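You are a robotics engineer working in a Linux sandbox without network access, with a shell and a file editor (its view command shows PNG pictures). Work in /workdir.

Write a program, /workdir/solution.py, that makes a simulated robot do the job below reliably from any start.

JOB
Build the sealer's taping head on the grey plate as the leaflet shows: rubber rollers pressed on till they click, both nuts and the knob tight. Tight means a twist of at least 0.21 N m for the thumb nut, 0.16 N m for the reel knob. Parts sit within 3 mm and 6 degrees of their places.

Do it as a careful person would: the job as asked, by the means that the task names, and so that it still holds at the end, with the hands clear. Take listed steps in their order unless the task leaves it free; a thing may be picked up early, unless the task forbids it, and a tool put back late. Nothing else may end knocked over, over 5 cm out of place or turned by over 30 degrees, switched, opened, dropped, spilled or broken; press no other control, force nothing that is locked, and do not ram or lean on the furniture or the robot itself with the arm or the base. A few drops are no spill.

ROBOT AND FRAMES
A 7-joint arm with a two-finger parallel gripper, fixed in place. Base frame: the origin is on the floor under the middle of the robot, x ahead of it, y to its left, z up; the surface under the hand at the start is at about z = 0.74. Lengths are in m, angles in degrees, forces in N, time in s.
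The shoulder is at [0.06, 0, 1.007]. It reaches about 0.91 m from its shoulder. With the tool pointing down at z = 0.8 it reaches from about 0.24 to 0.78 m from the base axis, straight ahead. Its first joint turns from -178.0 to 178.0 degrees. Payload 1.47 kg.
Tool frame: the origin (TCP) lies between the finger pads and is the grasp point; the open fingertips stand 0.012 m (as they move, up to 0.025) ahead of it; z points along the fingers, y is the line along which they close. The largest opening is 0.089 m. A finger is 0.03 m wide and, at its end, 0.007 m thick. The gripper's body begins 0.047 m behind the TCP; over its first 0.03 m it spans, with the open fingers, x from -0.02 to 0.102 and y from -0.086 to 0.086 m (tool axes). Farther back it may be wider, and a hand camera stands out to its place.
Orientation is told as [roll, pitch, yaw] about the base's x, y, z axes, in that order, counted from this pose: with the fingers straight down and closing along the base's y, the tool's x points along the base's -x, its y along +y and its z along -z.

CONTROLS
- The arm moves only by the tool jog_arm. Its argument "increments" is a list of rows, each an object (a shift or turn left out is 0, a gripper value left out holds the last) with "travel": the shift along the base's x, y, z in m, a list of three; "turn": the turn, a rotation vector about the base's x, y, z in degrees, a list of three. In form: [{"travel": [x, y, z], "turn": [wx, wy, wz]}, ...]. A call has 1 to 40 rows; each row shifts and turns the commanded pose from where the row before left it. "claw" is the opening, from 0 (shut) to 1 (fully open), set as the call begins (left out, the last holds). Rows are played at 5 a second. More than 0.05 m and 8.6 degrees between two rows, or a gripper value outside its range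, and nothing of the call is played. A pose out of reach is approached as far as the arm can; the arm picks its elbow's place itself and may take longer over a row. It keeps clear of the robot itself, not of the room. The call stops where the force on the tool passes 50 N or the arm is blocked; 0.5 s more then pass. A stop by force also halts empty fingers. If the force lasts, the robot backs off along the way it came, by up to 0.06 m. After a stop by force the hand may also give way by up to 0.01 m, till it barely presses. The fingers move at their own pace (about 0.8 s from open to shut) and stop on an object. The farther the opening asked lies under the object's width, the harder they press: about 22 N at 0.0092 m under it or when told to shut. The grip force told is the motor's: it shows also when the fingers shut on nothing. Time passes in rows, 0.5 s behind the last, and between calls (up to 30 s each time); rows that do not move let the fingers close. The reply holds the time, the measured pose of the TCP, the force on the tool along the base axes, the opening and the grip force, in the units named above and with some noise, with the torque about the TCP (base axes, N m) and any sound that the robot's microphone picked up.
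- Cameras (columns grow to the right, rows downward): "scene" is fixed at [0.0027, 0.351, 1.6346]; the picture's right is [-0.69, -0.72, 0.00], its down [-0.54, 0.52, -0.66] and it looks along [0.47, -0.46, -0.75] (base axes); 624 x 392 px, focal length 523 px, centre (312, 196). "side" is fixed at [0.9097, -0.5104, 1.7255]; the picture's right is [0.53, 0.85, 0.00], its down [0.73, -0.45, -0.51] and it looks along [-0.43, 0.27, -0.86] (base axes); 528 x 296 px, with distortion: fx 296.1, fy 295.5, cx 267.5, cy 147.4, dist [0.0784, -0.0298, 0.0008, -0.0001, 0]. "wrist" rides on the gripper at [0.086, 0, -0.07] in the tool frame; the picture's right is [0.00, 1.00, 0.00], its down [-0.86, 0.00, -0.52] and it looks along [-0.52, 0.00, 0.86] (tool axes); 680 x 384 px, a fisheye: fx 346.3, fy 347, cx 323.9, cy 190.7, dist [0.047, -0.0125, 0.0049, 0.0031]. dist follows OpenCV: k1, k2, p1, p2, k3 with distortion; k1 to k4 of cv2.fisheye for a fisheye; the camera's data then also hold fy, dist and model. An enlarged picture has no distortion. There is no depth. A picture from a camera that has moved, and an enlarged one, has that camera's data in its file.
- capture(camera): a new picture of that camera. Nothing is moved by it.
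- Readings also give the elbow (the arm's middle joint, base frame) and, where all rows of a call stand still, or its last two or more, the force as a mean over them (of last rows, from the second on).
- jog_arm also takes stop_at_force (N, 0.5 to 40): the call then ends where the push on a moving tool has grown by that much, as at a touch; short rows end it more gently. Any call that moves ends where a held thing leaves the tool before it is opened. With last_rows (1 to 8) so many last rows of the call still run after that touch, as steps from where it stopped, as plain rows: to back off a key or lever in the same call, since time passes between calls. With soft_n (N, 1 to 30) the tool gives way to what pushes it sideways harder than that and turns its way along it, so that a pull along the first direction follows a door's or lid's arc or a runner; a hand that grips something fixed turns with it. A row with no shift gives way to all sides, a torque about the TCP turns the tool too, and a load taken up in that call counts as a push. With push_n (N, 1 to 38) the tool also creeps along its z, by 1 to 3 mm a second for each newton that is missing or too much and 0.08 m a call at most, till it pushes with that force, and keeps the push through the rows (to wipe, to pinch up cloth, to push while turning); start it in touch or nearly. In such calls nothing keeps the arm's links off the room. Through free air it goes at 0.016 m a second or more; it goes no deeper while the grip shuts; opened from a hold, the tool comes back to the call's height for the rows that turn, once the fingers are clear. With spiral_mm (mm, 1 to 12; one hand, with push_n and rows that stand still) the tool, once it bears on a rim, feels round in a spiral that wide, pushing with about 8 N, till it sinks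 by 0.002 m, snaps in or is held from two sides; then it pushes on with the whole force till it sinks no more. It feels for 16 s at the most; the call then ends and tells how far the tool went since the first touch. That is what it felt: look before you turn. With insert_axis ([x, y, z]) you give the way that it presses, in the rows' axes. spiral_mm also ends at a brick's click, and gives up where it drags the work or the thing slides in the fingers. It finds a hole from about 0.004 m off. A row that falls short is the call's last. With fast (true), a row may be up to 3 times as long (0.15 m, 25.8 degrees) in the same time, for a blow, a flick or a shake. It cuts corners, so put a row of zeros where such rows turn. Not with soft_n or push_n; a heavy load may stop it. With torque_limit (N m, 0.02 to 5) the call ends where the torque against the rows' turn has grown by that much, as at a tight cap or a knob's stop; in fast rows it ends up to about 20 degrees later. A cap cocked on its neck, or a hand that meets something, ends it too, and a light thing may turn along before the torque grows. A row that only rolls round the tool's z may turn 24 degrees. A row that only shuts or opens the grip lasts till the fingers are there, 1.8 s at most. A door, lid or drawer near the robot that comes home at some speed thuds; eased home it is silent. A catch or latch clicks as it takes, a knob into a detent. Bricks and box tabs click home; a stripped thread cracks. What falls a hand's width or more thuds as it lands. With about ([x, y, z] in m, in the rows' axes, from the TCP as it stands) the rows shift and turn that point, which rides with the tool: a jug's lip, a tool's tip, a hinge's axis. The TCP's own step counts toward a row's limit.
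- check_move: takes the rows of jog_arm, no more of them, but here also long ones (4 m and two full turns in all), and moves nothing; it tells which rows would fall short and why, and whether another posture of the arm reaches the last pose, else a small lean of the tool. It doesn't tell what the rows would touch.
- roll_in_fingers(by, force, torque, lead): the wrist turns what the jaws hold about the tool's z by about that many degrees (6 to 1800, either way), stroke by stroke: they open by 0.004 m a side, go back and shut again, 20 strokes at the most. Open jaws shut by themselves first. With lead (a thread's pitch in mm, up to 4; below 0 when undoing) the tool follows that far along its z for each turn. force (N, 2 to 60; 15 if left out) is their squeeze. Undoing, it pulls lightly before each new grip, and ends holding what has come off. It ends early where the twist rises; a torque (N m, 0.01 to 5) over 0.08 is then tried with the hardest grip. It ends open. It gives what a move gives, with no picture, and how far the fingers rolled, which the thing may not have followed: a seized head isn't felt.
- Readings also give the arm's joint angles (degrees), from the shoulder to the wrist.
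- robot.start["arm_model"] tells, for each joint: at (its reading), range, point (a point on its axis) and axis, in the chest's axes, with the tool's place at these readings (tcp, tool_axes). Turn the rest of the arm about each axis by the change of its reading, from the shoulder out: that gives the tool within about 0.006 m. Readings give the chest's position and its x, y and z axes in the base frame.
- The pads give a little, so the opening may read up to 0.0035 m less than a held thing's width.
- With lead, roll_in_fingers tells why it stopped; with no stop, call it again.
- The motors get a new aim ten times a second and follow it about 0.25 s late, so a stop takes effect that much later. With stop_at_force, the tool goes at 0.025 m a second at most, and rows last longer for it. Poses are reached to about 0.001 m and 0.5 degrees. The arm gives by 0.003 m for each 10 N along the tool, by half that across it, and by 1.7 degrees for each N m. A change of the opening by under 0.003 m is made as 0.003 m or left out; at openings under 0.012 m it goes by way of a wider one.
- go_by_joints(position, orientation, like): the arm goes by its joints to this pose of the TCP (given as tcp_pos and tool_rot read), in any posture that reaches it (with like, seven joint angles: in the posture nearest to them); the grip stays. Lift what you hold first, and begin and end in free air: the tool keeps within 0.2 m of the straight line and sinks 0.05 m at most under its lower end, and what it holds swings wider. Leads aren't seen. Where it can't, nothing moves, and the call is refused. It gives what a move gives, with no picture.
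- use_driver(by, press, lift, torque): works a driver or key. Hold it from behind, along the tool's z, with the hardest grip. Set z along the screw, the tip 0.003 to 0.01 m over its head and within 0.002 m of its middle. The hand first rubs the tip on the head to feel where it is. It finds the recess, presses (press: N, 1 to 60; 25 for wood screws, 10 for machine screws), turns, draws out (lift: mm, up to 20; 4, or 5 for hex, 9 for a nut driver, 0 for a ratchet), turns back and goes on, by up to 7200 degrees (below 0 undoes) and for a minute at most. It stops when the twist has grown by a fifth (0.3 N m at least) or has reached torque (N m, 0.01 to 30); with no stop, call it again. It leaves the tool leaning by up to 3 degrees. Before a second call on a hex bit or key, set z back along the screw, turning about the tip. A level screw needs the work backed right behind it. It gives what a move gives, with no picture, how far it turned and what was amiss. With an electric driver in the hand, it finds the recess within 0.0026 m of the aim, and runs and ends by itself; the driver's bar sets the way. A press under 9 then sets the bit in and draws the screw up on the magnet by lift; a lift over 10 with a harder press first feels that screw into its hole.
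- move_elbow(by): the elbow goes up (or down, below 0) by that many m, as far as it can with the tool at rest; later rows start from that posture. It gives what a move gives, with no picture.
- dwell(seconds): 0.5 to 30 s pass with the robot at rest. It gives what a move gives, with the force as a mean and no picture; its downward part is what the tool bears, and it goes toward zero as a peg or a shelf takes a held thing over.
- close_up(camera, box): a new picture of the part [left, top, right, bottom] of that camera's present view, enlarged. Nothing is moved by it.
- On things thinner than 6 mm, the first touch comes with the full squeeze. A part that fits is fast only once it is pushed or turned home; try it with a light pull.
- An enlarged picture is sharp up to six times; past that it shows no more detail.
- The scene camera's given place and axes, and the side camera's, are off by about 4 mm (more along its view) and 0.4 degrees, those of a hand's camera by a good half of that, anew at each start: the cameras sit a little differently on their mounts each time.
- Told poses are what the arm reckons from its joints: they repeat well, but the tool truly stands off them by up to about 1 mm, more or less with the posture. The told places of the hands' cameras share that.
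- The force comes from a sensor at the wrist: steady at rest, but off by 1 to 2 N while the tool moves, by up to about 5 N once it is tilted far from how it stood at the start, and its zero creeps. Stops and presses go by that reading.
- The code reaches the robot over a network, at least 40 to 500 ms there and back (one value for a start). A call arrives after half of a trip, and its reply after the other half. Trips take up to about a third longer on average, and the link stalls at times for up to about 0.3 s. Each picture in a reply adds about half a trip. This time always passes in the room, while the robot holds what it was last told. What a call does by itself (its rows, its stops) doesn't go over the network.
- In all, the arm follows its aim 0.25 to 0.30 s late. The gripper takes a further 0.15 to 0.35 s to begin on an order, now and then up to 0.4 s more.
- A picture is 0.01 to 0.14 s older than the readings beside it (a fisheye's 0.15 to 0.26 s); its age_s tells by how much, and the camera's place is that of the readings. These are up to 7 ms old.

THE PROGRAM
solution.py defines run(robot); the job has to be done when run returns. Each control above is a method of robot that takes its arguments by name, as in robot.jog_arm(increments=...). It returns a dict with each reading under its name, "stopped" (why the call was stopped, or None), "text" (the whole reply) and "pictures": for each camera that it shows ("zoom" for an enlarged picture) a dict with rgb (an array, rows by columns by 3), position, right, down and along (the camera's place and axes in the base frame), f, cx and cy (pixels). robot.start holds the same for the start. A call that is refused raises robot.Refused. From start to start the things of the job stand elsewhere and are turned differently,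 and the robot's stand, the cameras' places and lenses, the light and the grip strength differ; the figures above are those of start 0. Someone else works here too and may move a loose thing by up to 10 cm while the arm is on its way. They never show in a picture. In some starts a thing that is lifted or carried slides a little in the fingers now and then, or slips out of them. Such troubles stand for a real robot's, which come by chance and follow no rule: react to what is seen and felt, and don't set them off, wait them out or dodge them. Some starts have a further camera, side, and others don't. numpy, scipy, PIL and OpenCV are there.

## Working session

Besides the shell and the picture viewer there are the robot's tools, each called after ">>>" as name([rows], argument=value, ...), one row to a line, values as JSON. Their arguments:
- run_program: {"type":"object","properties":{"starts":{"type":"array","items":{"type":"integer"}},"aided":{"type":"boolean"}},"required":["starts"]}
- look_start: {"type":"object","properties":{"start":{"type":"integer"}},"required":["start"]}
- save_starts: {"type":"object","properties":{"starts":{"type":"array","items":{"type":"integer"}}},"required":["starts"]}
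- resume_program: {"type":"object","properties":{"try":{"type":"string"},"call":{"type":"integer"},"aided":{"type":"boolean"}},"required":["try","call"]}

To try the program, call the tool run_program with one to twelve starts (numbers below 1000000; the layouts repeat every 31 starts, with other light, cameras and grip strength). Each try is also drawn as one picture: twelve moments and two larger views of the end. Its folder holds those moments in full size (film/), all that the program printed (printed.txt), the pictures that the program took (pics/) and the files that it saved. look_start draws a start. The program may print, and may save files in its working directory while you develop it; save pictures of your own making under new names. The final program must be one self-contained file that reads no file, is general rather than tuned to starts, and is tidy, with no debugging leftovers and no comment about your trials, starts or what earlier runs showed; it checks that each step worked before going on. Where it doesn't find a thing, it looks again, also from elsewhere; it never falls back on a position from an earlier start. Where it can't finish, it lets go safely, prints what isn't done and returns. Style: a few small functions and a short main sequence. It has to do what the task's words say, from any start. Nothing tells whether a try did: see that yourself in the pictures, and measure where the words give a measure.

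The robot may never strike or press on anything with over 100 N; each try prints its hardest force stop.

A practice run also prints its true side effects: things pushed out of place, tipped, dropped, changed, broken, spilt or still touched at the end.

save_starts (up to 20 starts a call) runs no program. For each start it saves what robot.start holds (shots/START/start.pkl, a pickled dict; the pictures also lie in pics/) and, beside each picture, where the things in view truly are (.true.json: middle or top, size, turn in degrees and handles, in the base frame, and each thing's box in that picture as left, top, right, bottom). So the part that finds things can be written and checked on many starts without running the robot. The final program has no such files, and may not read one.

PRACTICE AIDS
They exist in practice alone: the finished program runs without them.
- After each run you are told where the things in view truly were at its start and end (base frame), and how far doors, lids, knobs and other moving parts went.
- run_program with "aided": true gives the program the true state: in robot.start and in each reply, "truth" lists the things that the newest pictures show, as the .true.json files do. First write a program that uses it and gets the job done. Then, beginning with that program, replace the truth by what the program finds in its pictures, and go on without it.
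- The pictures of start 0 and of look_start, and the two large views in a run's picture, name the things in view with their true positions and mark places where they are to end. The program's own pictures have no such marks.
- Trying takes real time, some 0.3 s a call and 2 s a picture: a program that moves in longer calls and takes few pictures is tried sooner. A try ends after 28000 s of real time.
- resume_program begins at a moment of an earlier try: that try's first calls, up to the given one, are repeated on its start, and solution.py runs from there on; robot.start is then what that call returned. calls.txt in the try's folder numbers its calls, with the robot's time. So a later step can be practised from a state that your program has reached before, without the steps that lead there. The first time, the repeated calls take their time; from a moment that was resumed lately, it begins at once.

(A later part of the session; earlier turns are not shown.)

```bash
cd /workdir && cat m_bench.py m_arm.py
```

```text
# ---------------------------------------------------------------- the bench as it has been seen

BEARINGS = np.arange(-72, 97, 12)
STOCK = [kind for kind in TONES for _ in range({'plate': 0, 'nut': 2, 'spacer': 2}.get(kind, 1))]


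class Bench:
    """The things on the table, the one in the fingers, and the ways between them."""

    def __init__(self, robot):
        self.hand = Hand(robot)
        self.arm, self.things, self.doubted, self.first_views, self.misses = self.hand.arm, [], [], [], 0
        self.load = self.held = self.grip = self.table = None
        self.rounds = cycle((0.53, 0.48, 0.56, 0.43, 0.6))

    def others(self, thing):
        return [other for other in self.things if other is not thing]

    def obstacles(self, thing):
        fixed = [self.arm.column] + ([self.table.wall] if self.table else [])
        return np.vstack([other.points for other in self.others(thing)] + fixed)

    def get(self, kind):
        return next(thing for thing in self.things if thing.kind == kind)

    def over(self, bearing, radius, height):
        """The tool upright at this place, with its camera on the far side."""
        return pose((*self.arm.shoulder[:2], height), (0, 0, bearing)) @ pose((radius, 0, 0), (0, 0, 180)) @ DOWN

    def carried(self, tool):
        """Points of the fingertips and of what they hold."""
        points = apply(self.held, some(cloud(self.load.kind), 300)) if self.load else np.zeros((0, 3))
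        return apply(tool, np.vstack([points, (0, 0, 0.025)]))

    def aloft(self, tool):
        lowest = min(undersides(tool, self.hand.opening).min(), self.carried(tool)[:, 2].min())
        return raised(tool, max(CARRY - lowest, 0))

    def is_clear(self, route, points):
        """Whether the hand and its load pass everything on a route through these postures."""
        opening, tree = self.hand.opening, cKDTree(points)
        for start, end in zip(route, route[1:]):
            for joints in np.linspace(start, end, 20)[1:-1]:
                tool = self.arm.forward(joints)[0]
                room = min(gap(tool, opening, points), tree.query(self.carried(tool))[0].min(), forearm_gap(self.arm, joints, points))
                if room < 0.015 or self.aloft(tool)[2, 3] > tool[2, 3] + 0.02:
                    return False
        return True

    def rise(self):
        if self.aloft(self.hand.aim)[2, 3] > self.hand.aim[2, 3] + 3 * MM:
            self.hand.reach(self.aloft(self.hand.aim))

    def travel(self, goal):
        """Go up, over everything, and down to the goal."""
        self.rise()
        top, points = self.aloft(goal), self.obstacles(self.load)
        leave, enter = (self.over(self.arm.bearing(T[:3, 3]), 0.45, TABLE + 0.25) for T in (self.hand.pose, goal))
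        for stops in ([top], [leave, top], [enter, top], [leave, enter, top]):
            postures = [self.arm.solve(stop) for stop in stops]
            if any(joints is None for joints in postures):
                raise Trouble('the place is out of reach')
            if self.is_clear([self.hand.joints, *postures], points[points[:, 2] > TABLE + 0.05]):
                break
        for stop, joints in zip(stops, postures):
            if self.load:
                self.hand.carry(joints)
            else:
                self.hand.fly(stop, joints)
        self.hand.reach(goal)

    def scan(self, bearings, radius=0.53):
        """Views from high up at these bearings, as far as the table goes and there is room."""
        views, points = [], self.obstacles(self.load)
        for bearing in sorted(bearings, reverse=bool(self.arm.bearing(self.hand.pose[:3, 3]) > np.mean(bearings))):
            tool = self.over(bearing, radius, TABLE + 0.32) @ pose(turn=(20, 0, 0)) @ pose(turn=(0, 0, -90))
            if not self.table or self.table.margin(tool[:3, 3]) > -0.17 and gap(tool, WIDEST, points) > 0.025:
                self.travel(tool)
                views.append(self.hand.look())
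        return views

    def around(self, point):
        """The bearings from which a thing is in view that lies up to a hand's length from this point."""
        width = np.degrees(0.15 / np.hypot(*(point - self.arm.shoulder)[:2])) + 12
        return BEARINGS[abs(BEARINGS - np.clip(self.arm.bearing(point), BEARINGS[0], BEARINGS[-1])) < width]

    def layers(self, views):
        return Layers(views, self.hand.mount, self.table.white)

    def calibrate(self, plate):
        """Look at the plate with the hand turned four ways, to learn how the camera sits on it."""
        spot, views = apply(plate.pose, (-0.06, 0.02, 0)), []
        radius = min(np.hypot(*(spot - self.arm.shoulder)[:2]), 0.58)
        for twist, height in ((-135, 0.23), (-45, 0.135), (45, 0.23), (135, 0.135)):
            self.travel(self.over(self.arm.bearing(spot), radius, TABLE + height) @ pose(turn=(0, 0, twist)))
            views.append(self.hand.look())
        spread, mount_spread = (5, 5, 0.3, 0.05, 0.05, 2), (3, 3, 4, 0.3, 0.3, 0.3)
        fits = [fit(views, nudged(self.hand.told_mount, (0, 0, z)), Thing('plate', nudged(plate.pose, (x, y, 0))),
                    spread, (6, 4, 2.5, 1.5, 1, 1, 0.7), mount_spread=mount_spread)
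                for x, y, z in product((-6, 0, 6), (-9, -4.5, 0, 4.5, 9), (-5, 0, 5))]
        plate.pose, mount, _ = max(fits, key=lambda result: result[2])
        plate.pose, mount, share = fit(views, mount, plate, spread, (4, 3, 2.5, 2, 1.5, 1.5, 1, 1, 0.7), mount_spread=mount_spread)
        if share < 0.28:
            raise Trouble('the plate is not where it was seen')
        self.hand.mount = mount

    def note(self, layers, kind):
        """Take down the likeliest place of a thing, if it is likely at all."""
        self.things += [thing for score, thing in locate(layers, self.table, kind, self.things)[:1] if score > 1.05]

    def survey(self):
        """Find the table, then the plate, and then everything else."""
        self.things, views = [], self.scan(BEARINGS[BEARINGS > -15], next(self.rounds))
        self.table = Table(Layers(views, self.hand.mount, rungs=1))
        self.first_views = views + self.scan(BEARINGS[BEARINGS <= -15])
        self.note(self.layers(self.first_views), 'plate')
        if not self.things:
            raise Trouble('the plate is not to be seen')
        self.calibrate(self.get('plate'))
        layers = self.layers(self.first_views)
        for kind in STOCK:
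            self.note(layers, kind)

    def follow(self, base, place):
        """Move a base to a newly measured pose, and with the plate everything that is fitted on it."""
        change = place @ inv(base.pose)
        for thing in self.things:
            if thing is base or thing.fitted and base.kind == 'plate':
                thing.pose = change @ thing.pose

    def find_plate_again(self):
        plate = self.get('plate')
        for _, found in locate(self.layers(self.scan(self.around(plate.middle))), self.table, 'plate', [])[:1]:
            place = pose(turn=(0, 0, (rotation_of(found.pose @ inv(plate.pose))[2] + 90) % 180 - 90)) @ plate.pose
            place[:2, 3] = found.pose[:2, 3]
            self.follow(plate, place)

    def from_two_sides(self, thing):
        """Enlarged pictures of a thing from its left and its right, from as near as there is room."""
        views, points, bearing = [], self.obstacles(thing), self.arm.bearing(thing.middle)
        radius = np.clip(np.hypot(*(thing.middle - self.arm.shoulder)[:2]), 0.35, 0.64)
        for twist in (90, -90):
            tools = [self.over(bearing, min(radius, far), TABLE + height) @ pose(turn=(0, 0, twist))
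                     for far, height in ((0.64, 0.15), (0.54, 0.2), (0.45, 0.28))]
            self.travel(next((tool for tool in tools if gap(tool, WIDEST, points) > 0.02), tools[-1]))
            views.append(self.hand.look_closely(thing.outline))
        return views

    def examine(self, thing):
        """Measure a part from two sides, however it lies; returns whether it is there."""
        def rested(guess):
            share, found = settle(guess, views, mount, others, (7, 4, 3, 2), loose=4)
            rest = Thing(thing.kind, at_rest(found, others))
            hovering = min(abs(bottom(thing.kind, found.pose) - floor_under(found, others)), 5 * MM)
            return share - 0.03 * hovering / MM, rest

        views, mount, others = self.from_two_sides(thing), self.hand.mount, self.others(thing)
        rough, found = -1, thing
        for tries in (variants, propped, variants):
            rough, found = top([(rough, found), *map(rested, tries(found))])
        share, found = settle(found, views, mount, others, (3, 2))
        thing.sure = min(rough, share) * min(1.4 * in_sight(found, views, mount, others), 1) > 0.8 * enough(thing.kind)
        if thing.sure:
            thing.pose = found.pose
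        return thing.sure

    def search(self, kind, bearings, least):
        """Scan for a part, and examine the likeliest places: rather those that look new and have not failed before."""
        def hope(score, thing):
            unchanged = looks_the_same(thing, self.hand.mount, views, self.first_views)
            return score - 0.4 * unchanged - 0.35 * sum(map(thing.is_like, self.doubted))

        views = self.scan(bearings, next(self.rounds))
        hopes = {thing: hope(score, thing) for score, thing in locate(self.layers(views), self.table, kind, self.things)}
        for thing in sorted((thing for thing in hopes if hopes[thing] > least), key=hopes.get, reverse=True)[:3]:
            if self.examine(thing):
                self.things.append(thing)
                break
            self.doubted.append(thing)

    def lose(self, thing):
        """A part is not where it was: look for it nearby."""
        self.things.remove(thing)
        self.doubted.append(thing)
        self.search(thing.kind, self.around(thing.middle), least=1.05)

    def spare(self, kind):
        """The nearest loose part of this kind; if none is known, the whole table is searched."""
        loose = [thing for thing in self.things if thing.kind == kind and not thing.fitted]
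        if not loose:
            self.search(kind, BEARINGS - 6, least=0)
        return min(loose, key=lambda thing: np.linalg.norm(thing.middle - self.hand.pose[:3, 3]), default=None)


# ---------------------------------------------------------------- the arm

WIDEST = 0.089
DOWN = pose(turn=(0, 180, 0))


def frame(axes, origin):
    T = pose(origin)
    T[:3, :3] = Rotation.from_matrix(np.transpose(axes)).as_matrix()
    return T


class Arm:
    """Kinematics, for the posture with the elbow up and in the upright plane through the wrist."""

    def __init__(self, start):
        model, chest = start['arm_model'], frame(start['chest axes'], start['chest position'])
        self.points, self.axes = apply(chest, model['point']), np.array(model['axis']) @ chest[:3, :3].T
        self.at, (low, high) = np.array(model['at']), np.transpose(model['range'])
        self.low, self.high = low + [15, 15, 0, 33, 55, 25, 7], high - [15, 15, 0, 5, 55, 15, 7]
        self.tool, self.shoulder = chest @ frame(model['tool_axes'], model['tcp']), self.points[0]
        self.column = fill([cyl(*self.shoulder[:2] / MM, 100, TABLE / MM, self.shoulder[2] / MM + 60)], 0.02)

    def forward(self, joints):
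        """The tool's pose, and a point and the direction of each joint's axis."""
        T, points, axes = np.eye(4), [], []
        for turn, point, axis in zip(Rotation.from_rotvec(self.axes * (joints - self.at)[:, None], degrees=True).as_matrix(),
                                     self.points, self.axes):
            points.append(apply(T, point))
            axes.append(T[:3, :3] @ axis)
            T[:3, 3] += T[:3, :3] @ (point - turn @ point)
            T[:3, :3] = T[:3, :3] @ turn
        return T @ self.tool, np.array(points), np.array(axes)

    def bearing(self, point):
        return np.degrees(np.arctan2(point[1] - self.shoulder[1], point[0] - self.shoulder[0]))

    def solve(self, goal):
        """Joint angles for a tool pose, or None if it is not within comfortable reach."""
        bearing = self.bearing(apply(goal, (0, 0, -0.25)))
        spin = bearing - np.degrees(np.arctan2(-goal[0, 1], goal[1, 1])) + 180
        for bend in (55, -25):
            joints = self.converge(np.array([bearing, 25, 0, 80, 0, bend, spin], float), goal)
            if joints is not None and ((joints > self.low) & (joints < self.high)).all():
                return joints
        return None

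    def converge(self, joints, goal):
        used = [0, 1, 3, 4, 5, 6]
        for _ in range(15):
            T, points, axes = self.forward(joints)
            error = np.append(goal[:3, 3] - T[:3, 3], np.radians(rotation_of(goal @ inv(T))))
            if abs(error).max() < 1e-3:
                return (joints + 180) % 360 - 180
            jacobian = np.hstack([np.cross(axes, T[:3, 3] - points), axes]).T
            change = np.degrees(np.linalg.lstsq(jacobian[:, used], error, rcond=1e-3)[0])
            joints[used] += change / max(1, abs(change).max() / 25)
        return None


class Trouble(Exception):
    """A step that did not work out."""


class Hand:
    """The gripper and the hand camera, commanded by absolute poses."""

    def __init__(self, robot):
        self.robot, self.reading, self.arm = robot, robot.start, Arm(robot.start)
        self.lens = robot.start['pictures']['wrist']
        self.told_mount = self.mount = inv(self.pose) @ frame([self.lens[k] for k in ('right', 'down', 'along')], self.lens['position'])
        self.aim, self.sounds = self.pose, ''

    @property
    def pose(self):
        turn = Rotation.from_euler('xyz', self.reading['tool_rot'], degrees=True)
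        return pose(self.reading['tcp_pos'], turn.as_rotvec(degrees=True)) @ DOWN

    @property
    def opening(self):
        return self.reading['gripper_width']

    @property
    def joints(self):
        return np.array(self.reading['joint angles'])

    def do(self, control, aim=None, **arguments):
        """Call a control; returns why it stopped early, or None."""
        try:
            self.reading = getattr(self.robot, control)(**arguments)
        except self.robot.Refused as why:
            raise Trouble(f'{control} was refused: {why}')
        self.aim = self.pose if aim is None or self.reading['stopped'] or apart(aim, self.pose) > 3 * MM else aim
        self.sounds += str(self.reading.get('heard') or '')
        return self.reading['stopped']

    def move(self, goal, stride=0.03, **options):
        """Go in a straight line."""
        shift, turn = goal[:3, 3] - self.aim[:3, 3], rotation_of(goal @ inv(self.aim))
        count = min(int(max(np.linalg.norm(shift) / stride, np.linalg.norm(turn) / 7)) + 1, 39)
        rows = [{'travel': (shift / count).tolist(), 'turn': (turn / count).tolist()}] * count + [{}]
        return self.do('jog_arm', goal, increments=rows, **options)

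    def reach(self, goal, **options):
        """Go in a straight line, and get there."""
        for _ in range(3):
            stopped = self.move(goal, **options)
            if stopped:
                raise Trouble(stopped)
            if apart(goal, self.pose) <= 3 * MM:
                return
        raise Trouble('the arm fell short')

    def fly(self, goal, joints):
        """Go by the joints through free air, or in a straight line where that is refused."""
        angles = Rotation.from_matrix((goal @ DOWN)[:3, :3]).as_euler('xyz', degrees=True)
        try:
            stopped = self.do('go_by_joints', goal, position=goal[:3, 3].tolist(), orientation=angles.tolist(), like=joints.tolist())
        except Trouble:
            stopped = self.move(goal)
        if stopped:
            raise Trouble(stopped)

    def carry(self, joints):
        """Go to a posture at a gentle pace, so that a part that slips is not thrown; the elbow is set right piece by piece."""
        pieces = int((abs(joints - self.joints) / (20, 20, 20, 20, 30, 30, 60)).max()) + 1
        for posture in np.linspace(self.joints, joints, pieces + 1)[1:]:
            goal = self.arm.forward(posture)[0]
            stopped = self.move(goal, stride=0.02)
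            if stopped:
                raise Trouble(stopped)
            if abs(self.joints - posture).max() > 8 or apart(goal, self.pose) > 3 * MM:
                self.fly(goal, posture)

    def grip(self, opening):
        self.do('jog_arm', self.aim, increments=[{}] * 6, claw=float(np.clip(opening / WIDEST, 0, 1)))

    def look(self):
        return View(self.robot.capture(camera='wrist')['pictures']['wrist'], self.pose, self.opening)

    def look_closely(self, points):
        """An enlarged picture of the part of the view that holds the points."""
        pixels = project(self.lens, apply(inv(self.pose @ self.mount), points))
        size = np.array(self.lens['rgb'].shape[1::-1])
        half = np.clip(np.ptp(pixels, axis=0).max() / 2 + 25, 70, size.min() / 2)
        middle = np.clip((pixels.min(0) + pixels.max(0)) / 2, half, size - half)
        region = [int(edge) for edge in (*(middle - half), *(middle + half))]
        return View(self.robot.close_up(camera='wrist', box=region)['pictures']['zoom'], self.pose, self.opening)
```

```bash
cd /workdir && cat v_search.py v_find.py v_parts.py
```

```text
TONES = {'plate': (-.73, -.07, .11), 'cover': (-.25, .09, -.55), 'leaflet': (-.55, .1, -.54), 'peg board': (-.2, -.07, .1),
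         'tape': (-.29, .2, -.37), 'hub': (-.6, -.68, .12), 'long arm': (-.42, -.33, .31), 'short arm': (.07, -.01, .04),
         'red roller': (-.62, .84, 0), 'black roller': (-1.08, -.01, .07), 'brush': (-.38, .47, -.55),
         'knob': (-.97, -.02, .09), 'nut': (-.62, .17, -.62), 'knurled roller': (-.5, .13, -.44),
         'guide roller': (-.48, -.48, -.23), 'spacer': (-.2, -.01, .03)}
POLISHED = (.15, -.01, .05)
TUBES = ('knurled roller', 'guide roller', 'spacer', 'red roller', 'black roller')
CAPS = ('nut', 'knob')
ROUND = TUBES + CAPS + ('tape',)
DECKS = {'plate': DECK * MM, 'peg board': 8 * MM}
UPRIGHT, LYING, OVERTURNED = (0, 0, 0), (0, 90, 0), (180, 0, 0)
RESTS = {'leaflet': [(60, 0, 0)], 'brush': [UPRIGHT, (-90, 0, 0), (90, 0, 0), LYING]}
RESTS |= dict.fromkeys(('red roller', 'black roller'), [LYING, UPRIGHT])
RESTS |= dict.fromkeys(('knurled roller', 'guide roller', 'spacer', 'tape'), [UPRIGHT, LYING])
RESTS |= dict.fromkeys(('long arm', 'short arm'), [UPRIGHT, (92, 0, 0), (-92, 0, 0)])
RESTS |= dict.fromkeys(CAPS, [UPRIGHT, LYING, OVERTURNED])


def bottom(kind, place):
    return apply(place, cloud(kind))[:, 2].min()


def resting(kind, turn):
    """A part turned so, with the middle of its first solid over the origin and its lowest point at zero."""
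    T, first = pose(turn=turn), SHAPES[kind][0]
    middle = apply(T, (first.x, first.y, (first.z0 + first.z1) / 2))
    lowest = bottom(kind, T) if any(turn) and kind != 'leaflet' else 0
    return pose((-middle[0], -middle[1], -lowest)) @ T


def some(rows, count):
    return rows[np.random.default_rng(0).permutation(len(rows))[:count]]


def marks(solids, rest):
    """What shows of a resting part from above: rows of edge points with tangents, face points, and points around it."""
    eye = apply(inv(rest), (0, 0, 1))
    points, tangents = edges(solids, eye, CELL)
    rims = np.hstack([apply(rest, points), tangents @ rest[:3, :3].T])
    faces = fill(solids[:1] + [s for s in solids if s.kind == 'hole'], CELL)
    faces = apply(rest, faces[~hidden(faces + 1.5 * MM * rest[2, :3], eye, solids, 0.2 * MM)])
    around = apply(rest, edges(solids[:1], eye, CELL)[0])
    around[:, :2] += 6 * MM * np.sign(around[:, :2])
    return rims[(abs(rims[:, 5]) < 0.9) & (rims[:, 2] < RUNGS * RUNG)], faces, around


class Template:
    """A part that rests in a given way, to be tried at cells of the layers."""

    def __init__(self, layers, kind, rest):
        self.polished = kind == 'spacer' and abs(rest[2, 2]) < 0.5
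        self.layers, self.tone = layers, np.float32(POLISHED if self.polished else TONES[kind])
        self.grey = abs(self.tone[1:]).max() < 0.15
        self.leeway = np.float32((0.35 if self.grey else 0.8, *np.hypot((0.14, 0.18), 0.35 * self.tone[1:])))
        self.rims, self.faces, self.around = marks(SHAPES[kind], rest)
        self.streaks = np.hstack([self.faces, 0 * self.faces + rest[:3, 2]])

    def outline(self, cells, rims, yaw=0):
        headings = np.exp(-2j * (np.arctan2(rims[:, 4], rims[:, 3]) + np.radians(yaw))).astype(np.complex64)
        return sum((self.layers.edges.take(cells + offset, mode='clip') * heading).real
                   for offset, heading in zip(self.layers.offsets(rims[:, :3], yaw), headings)) / len(rims)

    def tones(self, cells, points, yaw):
        return (self.layers.tones.reshape(-1, 3).take(cells + offset, 0, mode='clip') for offset in self.layers.offsets(points, yaw))

    def colour(self, cells, points, yaw=0):
        return sum((1 + (((tone - self.tone) / self.leeway) ** 2).sum(-1)) ** -2
                   for tone in self.tones(cells, points, yaw)) / len(points)

    def score(self, cells, yaw, count):
        faces, around = some(self.faces, count // 5), some(self.around, count // 5)
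        inside, outside = (np.mean([tone[:, 0] for tone in self.tones(cells, points, yaw)], 0) for points in (faces, around))
        too_faint = np.clip((0.6 * self.tone[0] - inside + outside) * np.sign(self.tone[0]), 0, 0.4) * self.grey
        gleam = self.outline(cells, some(self.streaks, count // 3), yaw) - 0.3 if self.polished else 0
        return self.outline(cells, some(self.rims, count), yaw) + np.minimum(self.colour(cells, faces, yaw), 0.5) - too_faint + gleam


def best(cells, scores, count):
    return cells[np.argpartition(-scores, min(count, len(scores) - 1))[:count]]


def guesses(layers, kind, rest, cells, count=6):
    """The likeliest poses of a part that rests in this way, with their scores."""
    first, upright, template = SHAPES[kind][0], abs(rest[2, 2]) > 0.99, Template(layers, kind, rest)
    rims, faces = template.rims, template.faces
    core = some(faces[np.hypot(*faces[:, :2].T).argsort()[:60]], 8)
    cells = cells[np.max([template.colour(cells, core, yaw) for yaw in (0, 60, 120)], 0) > 0.12]
    if upright and first.kind == 'cyl':
        cells = best(cells, template.outline(cells, some(rims[abs((rims[:, :2] * rims[:, 3:5]).sum(1)) < 1e-6], 30)), 3000)
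    step = max(np.degrees(1.5 * CELL / np.hypot(*rims[:, :2].T).max()), 1.5)
    found, result = [], []
    for yaw in [0] if upright and kind in ROUND else np.arange(0, 180 if kind in TUBES else 360, step):
        kept = best(cells, template.outline(cells, some(rims, 10), yaw), 4000)
        kept = best(kept, template.score(kept, yaw, 30), 150)
        found.append(np.column_stack([template.score(kept, yaw, 150), layers.places(kept), 0 * kept + yaw]))
    found = np.vstack(found)
    while len(found) and len(result) < count:
        score, x, y, z, yaw = found[found[:, 0].argmax()]
        result.append((score, pose((x, y, z), (0, 0, yaw)) @ rest))
        found = found[np.hypot(*(found[:, 1:3] - (x, y)).T) > 15 * MM]
    return result


class Thing:
    """Something on the table. It is sure once its way of resting is known; shunned are the grasps that failed on it."""

    def __init__(self, kind, place):
        self.kind, self.pose, self.sure, self.fitted, self.shunned = kind, place, False, False, []

    @property
    def points(self):
        return apply(self.pose, cloud(self.kind))

    @property
    def middle(self):
        return apply(self.pose, cloud(self.kind).mean(0))

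    @property
    def outline(self):
        return some(self.points, 300)

    def is_like(self, other):
        turn = rotation_of(other.pose @ inv(self.pose))
        return other.kind == self.kind and apart(pose(other.middle - self.middle, turn), pose()) < 0.012

    def hides(self, points, eye, solids=slice(None)):
        return hidden(apply(inv(self.pose), points), apply(inv(self.pose), eye), SHAPES[self.kind][solids])


def bristles_seen(brush, views, mount):
    """How well the views bear out the side that a brush's bristles are on: they are far darker than its orange body."""
    body, bristles = (apply(brush.pose, fill([solid], 3 * MM)) for solid in SHAPES['brush'][:2])
    votes = []
    for view in views:
        light, dark = (np.log(sample(view.data['rgb'], view.pixels(mount, points)[None])[0, :, 0] + 12.0) for points in (body, bristles))
        shown = view.sees(mount, bristles) & ~brush.hides(bristles, view.eye(mount), slice(1))
        votes.append(shown * np.clip(light.max() - dark - 1, -0.3, 0.3))
    return np.mean(votes)


def settle(thing, views, mount, others, reaches, loose=0.03):
    """Fit a resting thing to the views, its height and tilt only so loosely; returns the share borne out, and the result."""
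    place, _, share = fit(views, mount, thing, (4, 4, 0.6 * loose, 2 * loose, 2 * loose, 4), reaches, others, pose(thing.middle))
    found, turned = Thing(thing.kind, place), Thing(thing.kind, place @ pose(turn=(0, 0, 180)))
    backwards = thing.kind == 'brush' and bristles_seen(turned, views, mount) > bristles_seen(found, views, mount) + 0.08
    return share, turned if backwards else found


def top(pairs):
    return max(pairs, key=lambda pair: pair[0])


def round_about(kind, place, step):
    """A thing at this place and at the eight next to it."""
    return [Thing(kind, pose((x, y, 0)) @ place) for x, y in product((-step, 0, step), repeat=2)]


def in_sight(thing, views, mount, others):
    """How much of a thing the views would show, that is neither inside nor behind the others."""
    points = some(thing.points, 100)
    return 1 - np.mean([np.any([other.hides(points, view.eye(mount)) for other in others], 0) for view in views])


def enough(kind):
    """The share of a part's edges that a close look must bear out; fluted rims and bristles fit their shapes less well."""
    return {'nut': 0.33, 'knob': 0.33, 'brush': 0.45}.get(kind, 0.55)


def mistaken_for(kind):
    """The turns that leave a part looking much the same, though it isn't."""
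    solids = SHAPES[kind]
    if kind in ('long arm', 'short arm'):
        return [pose((solids[-1].x, 0, 0), (0, 0, 180))]
    return [pose((0, 0, solids[0].z0 + solids[0].z1), OVERTURNED)] * (kind in CAPS)


def variants(thing):
    """The thing as it seems to lie or as it may be mistaken, at its place and next to it."""
    return [guess for turn in [pose()] + mistaken_for(thing.kind) for guess in round_about(thing.kind, thing.pose @ turn, 8 * MM)]


def propped(thing):
    """The ways in which a nut or a knob may lean on something at this place."""
    return [Thing(thing.kind, pose((*thing.middle[:2], TABLE), (0, 0, yaw)) @ resting(thing.kind, (0, lean, 0)))
            for lean, yaw in product(range(30, 180, 30), range(0, 360, 45)) if thing.kind in CAPS]


def floor_under(thing, others):
    """The height of the table, or of a plate under the thing's middle, whichever is nearer to its lowest point."""
    under = [other.kind for other in others if other.hides([thing.middle - (0, 0, 0.2)], thing.middle, slice(1))[0]]
    return min((TABLE + DECKS.get(kind, 0) for kind in under + ['table']), key=lambda z: abs(z - bottom(thing.kind, thing.pose)))


def at_rest(thing, others):
    """The thing's pose, set level and stood on its floor where it is nearly so."""
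    up, middle = thing.pose[2, :3], thing.middle
    ups = [pose(turn=turn)[2, :3] for turn in RESTS.get(thing.kind, [UPRIGHT])]
    ups += [up * (1, 1, 0) / (np.hypot(*up[:2]) + 1e-9)] * (thing.kind in ROUND)
    turn = np.degrees(np.cross(thing.pose[:3, :3] @ max(ups, key=up.dot), (0, 0, 1)))
    level = pose(middle, turn) @ pose(-middle) @ thing.pose
    place = level if abs(apply(level, cloud(thing.kind)) - thing.points)[:, 2].max() < 3 * MM else thing.pose
    height = bottom(thing.kind, place) - floor_under(thing, others)
    return raised(place, -height) if height < 4 * MM else place


def free_cells(layers, table, known):
    """The cells where a part may rest: on the table, or on or against something flat."""
    ground = np.zeros(layers.shape, np.uint8)
    for thing in known:
        points = thing.points - [*layers.corner, TABLE]
        i, j, rung = np.round(points / [CELL, CELL, RUNG]).astype(int).T
        inside = (i >= 0) & (j >= 0) & (i < ground.shape[0]) & (j < ground.shape[1])
        np.maximum.at(ground, (i[inside], j[inside]), np.clip(rung[inside], 0, 2 if thing.kind == 'peg board' else 9))
    ground = cv2.dilate(ground, None, iterations=2)
    free = np.flatnonzero((ground < 4) & layers.seen)
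    free = free[table.margin(layers.places(free)) > 0.012]
    nearby = cv2.dilate(ground * (ground < 4), None, iterations=8)
    return np.unique([free + ground.size * level.take(free).astype(int) for level in (ground, nearby)])


def nearest(views, mount, thing):
    return sorted(views, key=lambda view: np.linalg.norm(view.eye(mount) - thing.middle))


def looks_the_same(thing, mount, now, earlier):
    """Whether two sets of views show the same colours at a thing's place."""
    views, points = [nearest(views, mount, thing)[0] for views in (now, earlier)], some(thing.points, 200)[None]
    new, old = (sample(tones(view.smoothed(), (0, 0)), view.pixels(mount, points)) for view in views)
    return np.median(np.linalg.norm(new - old, axis=2)) < 0.11


def locate(layers, table, kind, known):
    """The places where the layers may show a part of this kind beside the known things, the best first, with their scores."""
    turns, cells, found = RESTS.get(kind, [UPRIGHT]), free_cells(layers, table, known), []
    for turn in turns:
        for score, place in guesses(layers, kind, resting(kind, turn), cells):
            views = nearest(layers.views, layers.mount, Thing(kind, place))[:3]
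            share, thing = settle(Thing(kind, place), views, layers.mount, known, (4, 3, 2, 1.5), 1 if any(turn) else 0.03)
            thing.sure = not any(turn)
            unusual = sum((turn != turns[0], bottom(kind, place) > TABLE + 10 * MM))
            found.append((score + 1.5 * share + in_sight(thing, views, layers.mount, known) - 1 - 0.2 * unusual, thing))
    return sorted(found, key=lambda pair: -pair[0])


# ---------------------------------------------------------------- finding things

TABLE = 0.74
CELL, RUNG, RUNGS = 2 * MM, 4 * MM, 23


def tones(rgb, white):
    """Brightness and two colour ratios (logarithmic), against the picture's light background."""
    logs = np.log(rgb + 12)
    tone = np.dstack([logs.mean(2), logs[..., 0] - logs[..., 1], logs[..., 2] - logs[..., 1]])
    return tone - np.float32([np.percentile(tone[::6, ::6, 0], 78), *white])


class Layers:
    """Maps from above at a ladder of heights: the edges that the views agree on, and the colours."""

    def __init__(self, views, mount, white=(0, 0), rungs=RUNGS):
        self.views, self.mount = views, mount
        eyes = np.array([view.eye(mount) for view in views])
        side = 8 * int((eyes[:, 2].max() - TABLE) * 2.2 / CELL / 8)
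        self.corner = eyes[:, :2].min(0) - side * CELL / 2
        starts = np.round((eyes[:, :2] - eyes[:, :2].min(0)) / CELL).astype(int)
        self.shape = tuple(starts.max(0) + side)
        self.edges, self.tones = np.zeros((rungs, *self.shape), np.complex64), np.zeros((rungs, *self.shape, 3), np.float16)
        images, coarse = [tones(view.smoothed(), white) for view in views], np.mgrid[3.5:side:8, 3.5:side:8].transpose(1, 2, 0)
        for rung in range(rungs):
            total = np.zeros((*self.shape, 6), np.float32)
            for view, image, (i, j) in zip(views, images, starts):
                points = np.insert(self.corner + (coarse + (i, j)) * CELL, 2, TABLE + rung * RUNG, axis=2)
                total[i:i + side, j:j + side] += self.from_above(view, image, points, side)
            if rung == 0:
                self.seen = total[..., 5] > 0.25
            total /= total[..., 5:] + 0.02
            self.edges[rung], self.tones[rung] = total[..., 0] + 1j * total[..., 1], total[..., 2:5]

    def from_above(self, view, image, points, side):
        """One view laid onto a level: doubled edge direction, tones and one, each times the view's weight there."""
        eye, pixels = view.eye(self.mount), view.pixels(self.mount, points)
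        weight = view.sees(self.mount, points.reshape(-1, 3), 4 * MM).reshape(points.shape[:2])
        weight = cv2.erode(weight.astype(np.float32), None) * ((eye[2] - points[..., 2]) / np.linalg.norm(points - eye, axis=2)) ** 4
        flat = sample(image, cv2.resize(pixels, (side, side)))
        dx, dy = (cv2.Scharr(flat, -1, *d, scale=1 / 32) for d in ((0, 1), (1, 0)))
        xx, yy, xy = (cv2.transform(term, np.ones((1, 3))) for term in (dx * dx, dy * dy, dx * dy))
        norm = xx + yy + 0.03 ** 2
        return np.dstack([(yy - xx) / norm, -2 * xy / norm, flat, np.ones_like(xx)]) * cv2.resize(weight.astype(np.float32), (side, side))[..., None]

    def offsets(self, points, yaw):
        """Where in the flattened maps these points lie, turned by yaw and seen from a cell at their foot."""
        i, j, rung = np.round(apply(pose(turn=(0, 0, yaw)), points) / [CELL, CELL, RUNG]).astype(int).T
        return (np.clip(rung, 0, RUNGS - 1) * self.shape[0] + i) * self.shape[1] + j

    def places(self, cells):
        rung, i, j = np.unravel_index(cells, self.edges.shape)
        return np.column_stack([self.corner[0] + i * CELL, self.corner[1] + j * CELL, TABLE + rung * RUNG])


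class Table:
    """The tabletop, found by its long straight edges: its pose, its colour, and the wall at its right end."""

    SIZE = np.array([0.7, 1.2])

    def __init__(self, layers):
        cells = np.flatnonzero(layers.seen)
        spots, edges, found = layers.places(cells), layers.edges.take(cells), []
        for yaw in np.arange(-70, 70, 0.5):
            (front, x), (ends, y) = (self.sides(spots, edges, np.radians(yaw + 90 * k), self.SIZE[k], *span)
                                     for k, span in enumerate(((0.4, 0.9), (-0.5, 0.3))))
            found.append((front + ends, yaw, x, y))
        _, yaw, x, y = max(found)
        self.pose = pose(turn=(0, 0, yaw)) @ pose((x, y, TABLE))
        self.white = np.median(layers.tones.reshape(-1, 3)[cells[self.margin(spots) > 0], 1:].astype(float), axis=0)
        self.wall = apply(self.pose, fill([box(-500, 400, -625, -615, 0, 500)], 0.02))

    @staticmethod
    def sides(spots, edges, angle, apart, low, high):
        """The strength of the best two lines across this direction and so far apart, and their middle."""
        along, middles = spots[:, :2] @ [np.cos(angle), np.sin(angle)], np.arange(low, high, 2 * CELL)
        lines, bounds = np.histogram(along, np.arange(-1.5, 1.5, 2 * CELL), weights=-(edges * np.exp(-2j * angle)).real)
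        strength = sum(np.interp(middles + side * apart / 2, bounds[1:] - CELL, lines) for side in (-1, 1))
        return strength.max(), middles[strength.argmax()]

    def margin(self, points):
        """How far inside the edges the points lie."""
        return (self.SIZE / 2 - abs(apply(inv(self.pose), points)[..., :2])).min(-1)


# ---------------------------------------------------------------- the parts (sizes in mm)

def tube(radius, height, bore=4.55):
    """Its chamfers make a tube look a little smaller than it is."""
    return [cyl(0, 0, radius - 0.07, 0.5, height - 0.4), hole(0, 0, bore, 0.4, height - 0.4)]


def swing_arm(length):
    return tube(9.05, 56) + [box(-10.9, length + 10.9, -10.9, 10.9, 0.4, 7.3), hole(length / 2, 0, 4, 0, 7.3),
                             cyl(length, 0, 3.92, 7.3, 58.9)]


def screw_cap(radius, height, boss_radius, boss_height):
    return [cyl(0, 0, radius, boss_height, height), cyl(0, 0, boss_radius, 0, boss_height), hole(0, 0, 4.77, 0, height)]


DECK = 12
ROW = [(-147.65 + 34 * k, 45) for k in range(6)]
SPINDLE = (105.3, 15)
SHAPES = {
    'plate': [box(-164.9, 164.9, -79.9, 79.9, 3.2, 10.8), cyl(*SPINDLE, 4.95, DECK, 75), cyl(*SPINDLE, 3.92, 75, 85.5)]
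    + [cyl(*at, 3.92, DECK, 67 if 0 < k < 5 else 86.5) for k, at in enumerate(ROW)]
    + [cyl(*at, 2.92, DECK, 25) for at in ((-120.9, -0.4), (-4.2, 8.8))]
    + [cyl(x, -30, 2.92, DECK, 35) for x in (-72.7, -54.7)],
    'long arm': swing_arm(92),
    'short arm': swing_arm(74),
    'knurled roller': tube(10.9, 55, 4.7),
    'guide roller': tube(9.5, 55),
    'spacer': tube(8.05, 57.8),
    'cover': [box(-98.8, 98.8, -19.85, 19.85, 0.4, 4.8), box(-49.6, 49.6, 17.15, 19.85, 4.8, 15.8),
              box(-49.6, 49.6, -19.85, -17.15, 4.8, 15.8), hole(-85, 0, 4.75, 0, 4.8), hole(85, 0, 4.75, 0, 4.8)],
    'nut': screw_cap(13.75, 14.7, 8, 4.7),
    'red roller': tube(17, 50) + [hole(0, 0, 8.7, 0.4, 49.6)],
    'black roller': tube(17, 50) + [hole(0, 0, 8.7, 0.4, 49.6)],
    'brush': [box(-16.9, 16.9, -9, 9, 0.2, 47.7), box(-13, 13, -25, -9, 4, 45),
              hole(-9, 0, 3.9, 0.2, 47.7), hole(9, 0, 3.9, 0.2, 47.7)],
    'hub': tube(11.1, 64, 5.55) + [cyl(0, 0, 45.9, 0.4, 2.7), box(-36.8, 36.8, -1.9, 1.9, 2.7, 44),
                                   box(-1.9, 1.9, -36.8, 36.8, 2.7, 44)],
    'tape': tube(53.9, 48, 37.9),
    'knob': screw_cap(19.95, 19.7, 9.5, 7),
    'peg board': [box(-103.5, 103.5, -61.5, 61.5, 0.5, 7.5)] + [cyl(x, y, 3, 7.5, 22) for x in (-76.5, 0, 76.5) for y in (-35.5, 35.5)],
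    'leaflet': [box(51, 135, 61, 77, 0, 0.1), cyl(165, 56, 22, 0, 0.1), box(49.5, 191, 16, 84, -0.1, 0), box(-210, 210, 4, 310, -1, 0)],
}


@cache
def cloud(kind):
    """Points that fill a part."""
    return fill(SHAPES[kind], (4 if kind in ('plate', 'leaflet', 'peg board', 'tape') else 2.5) * MM)
```

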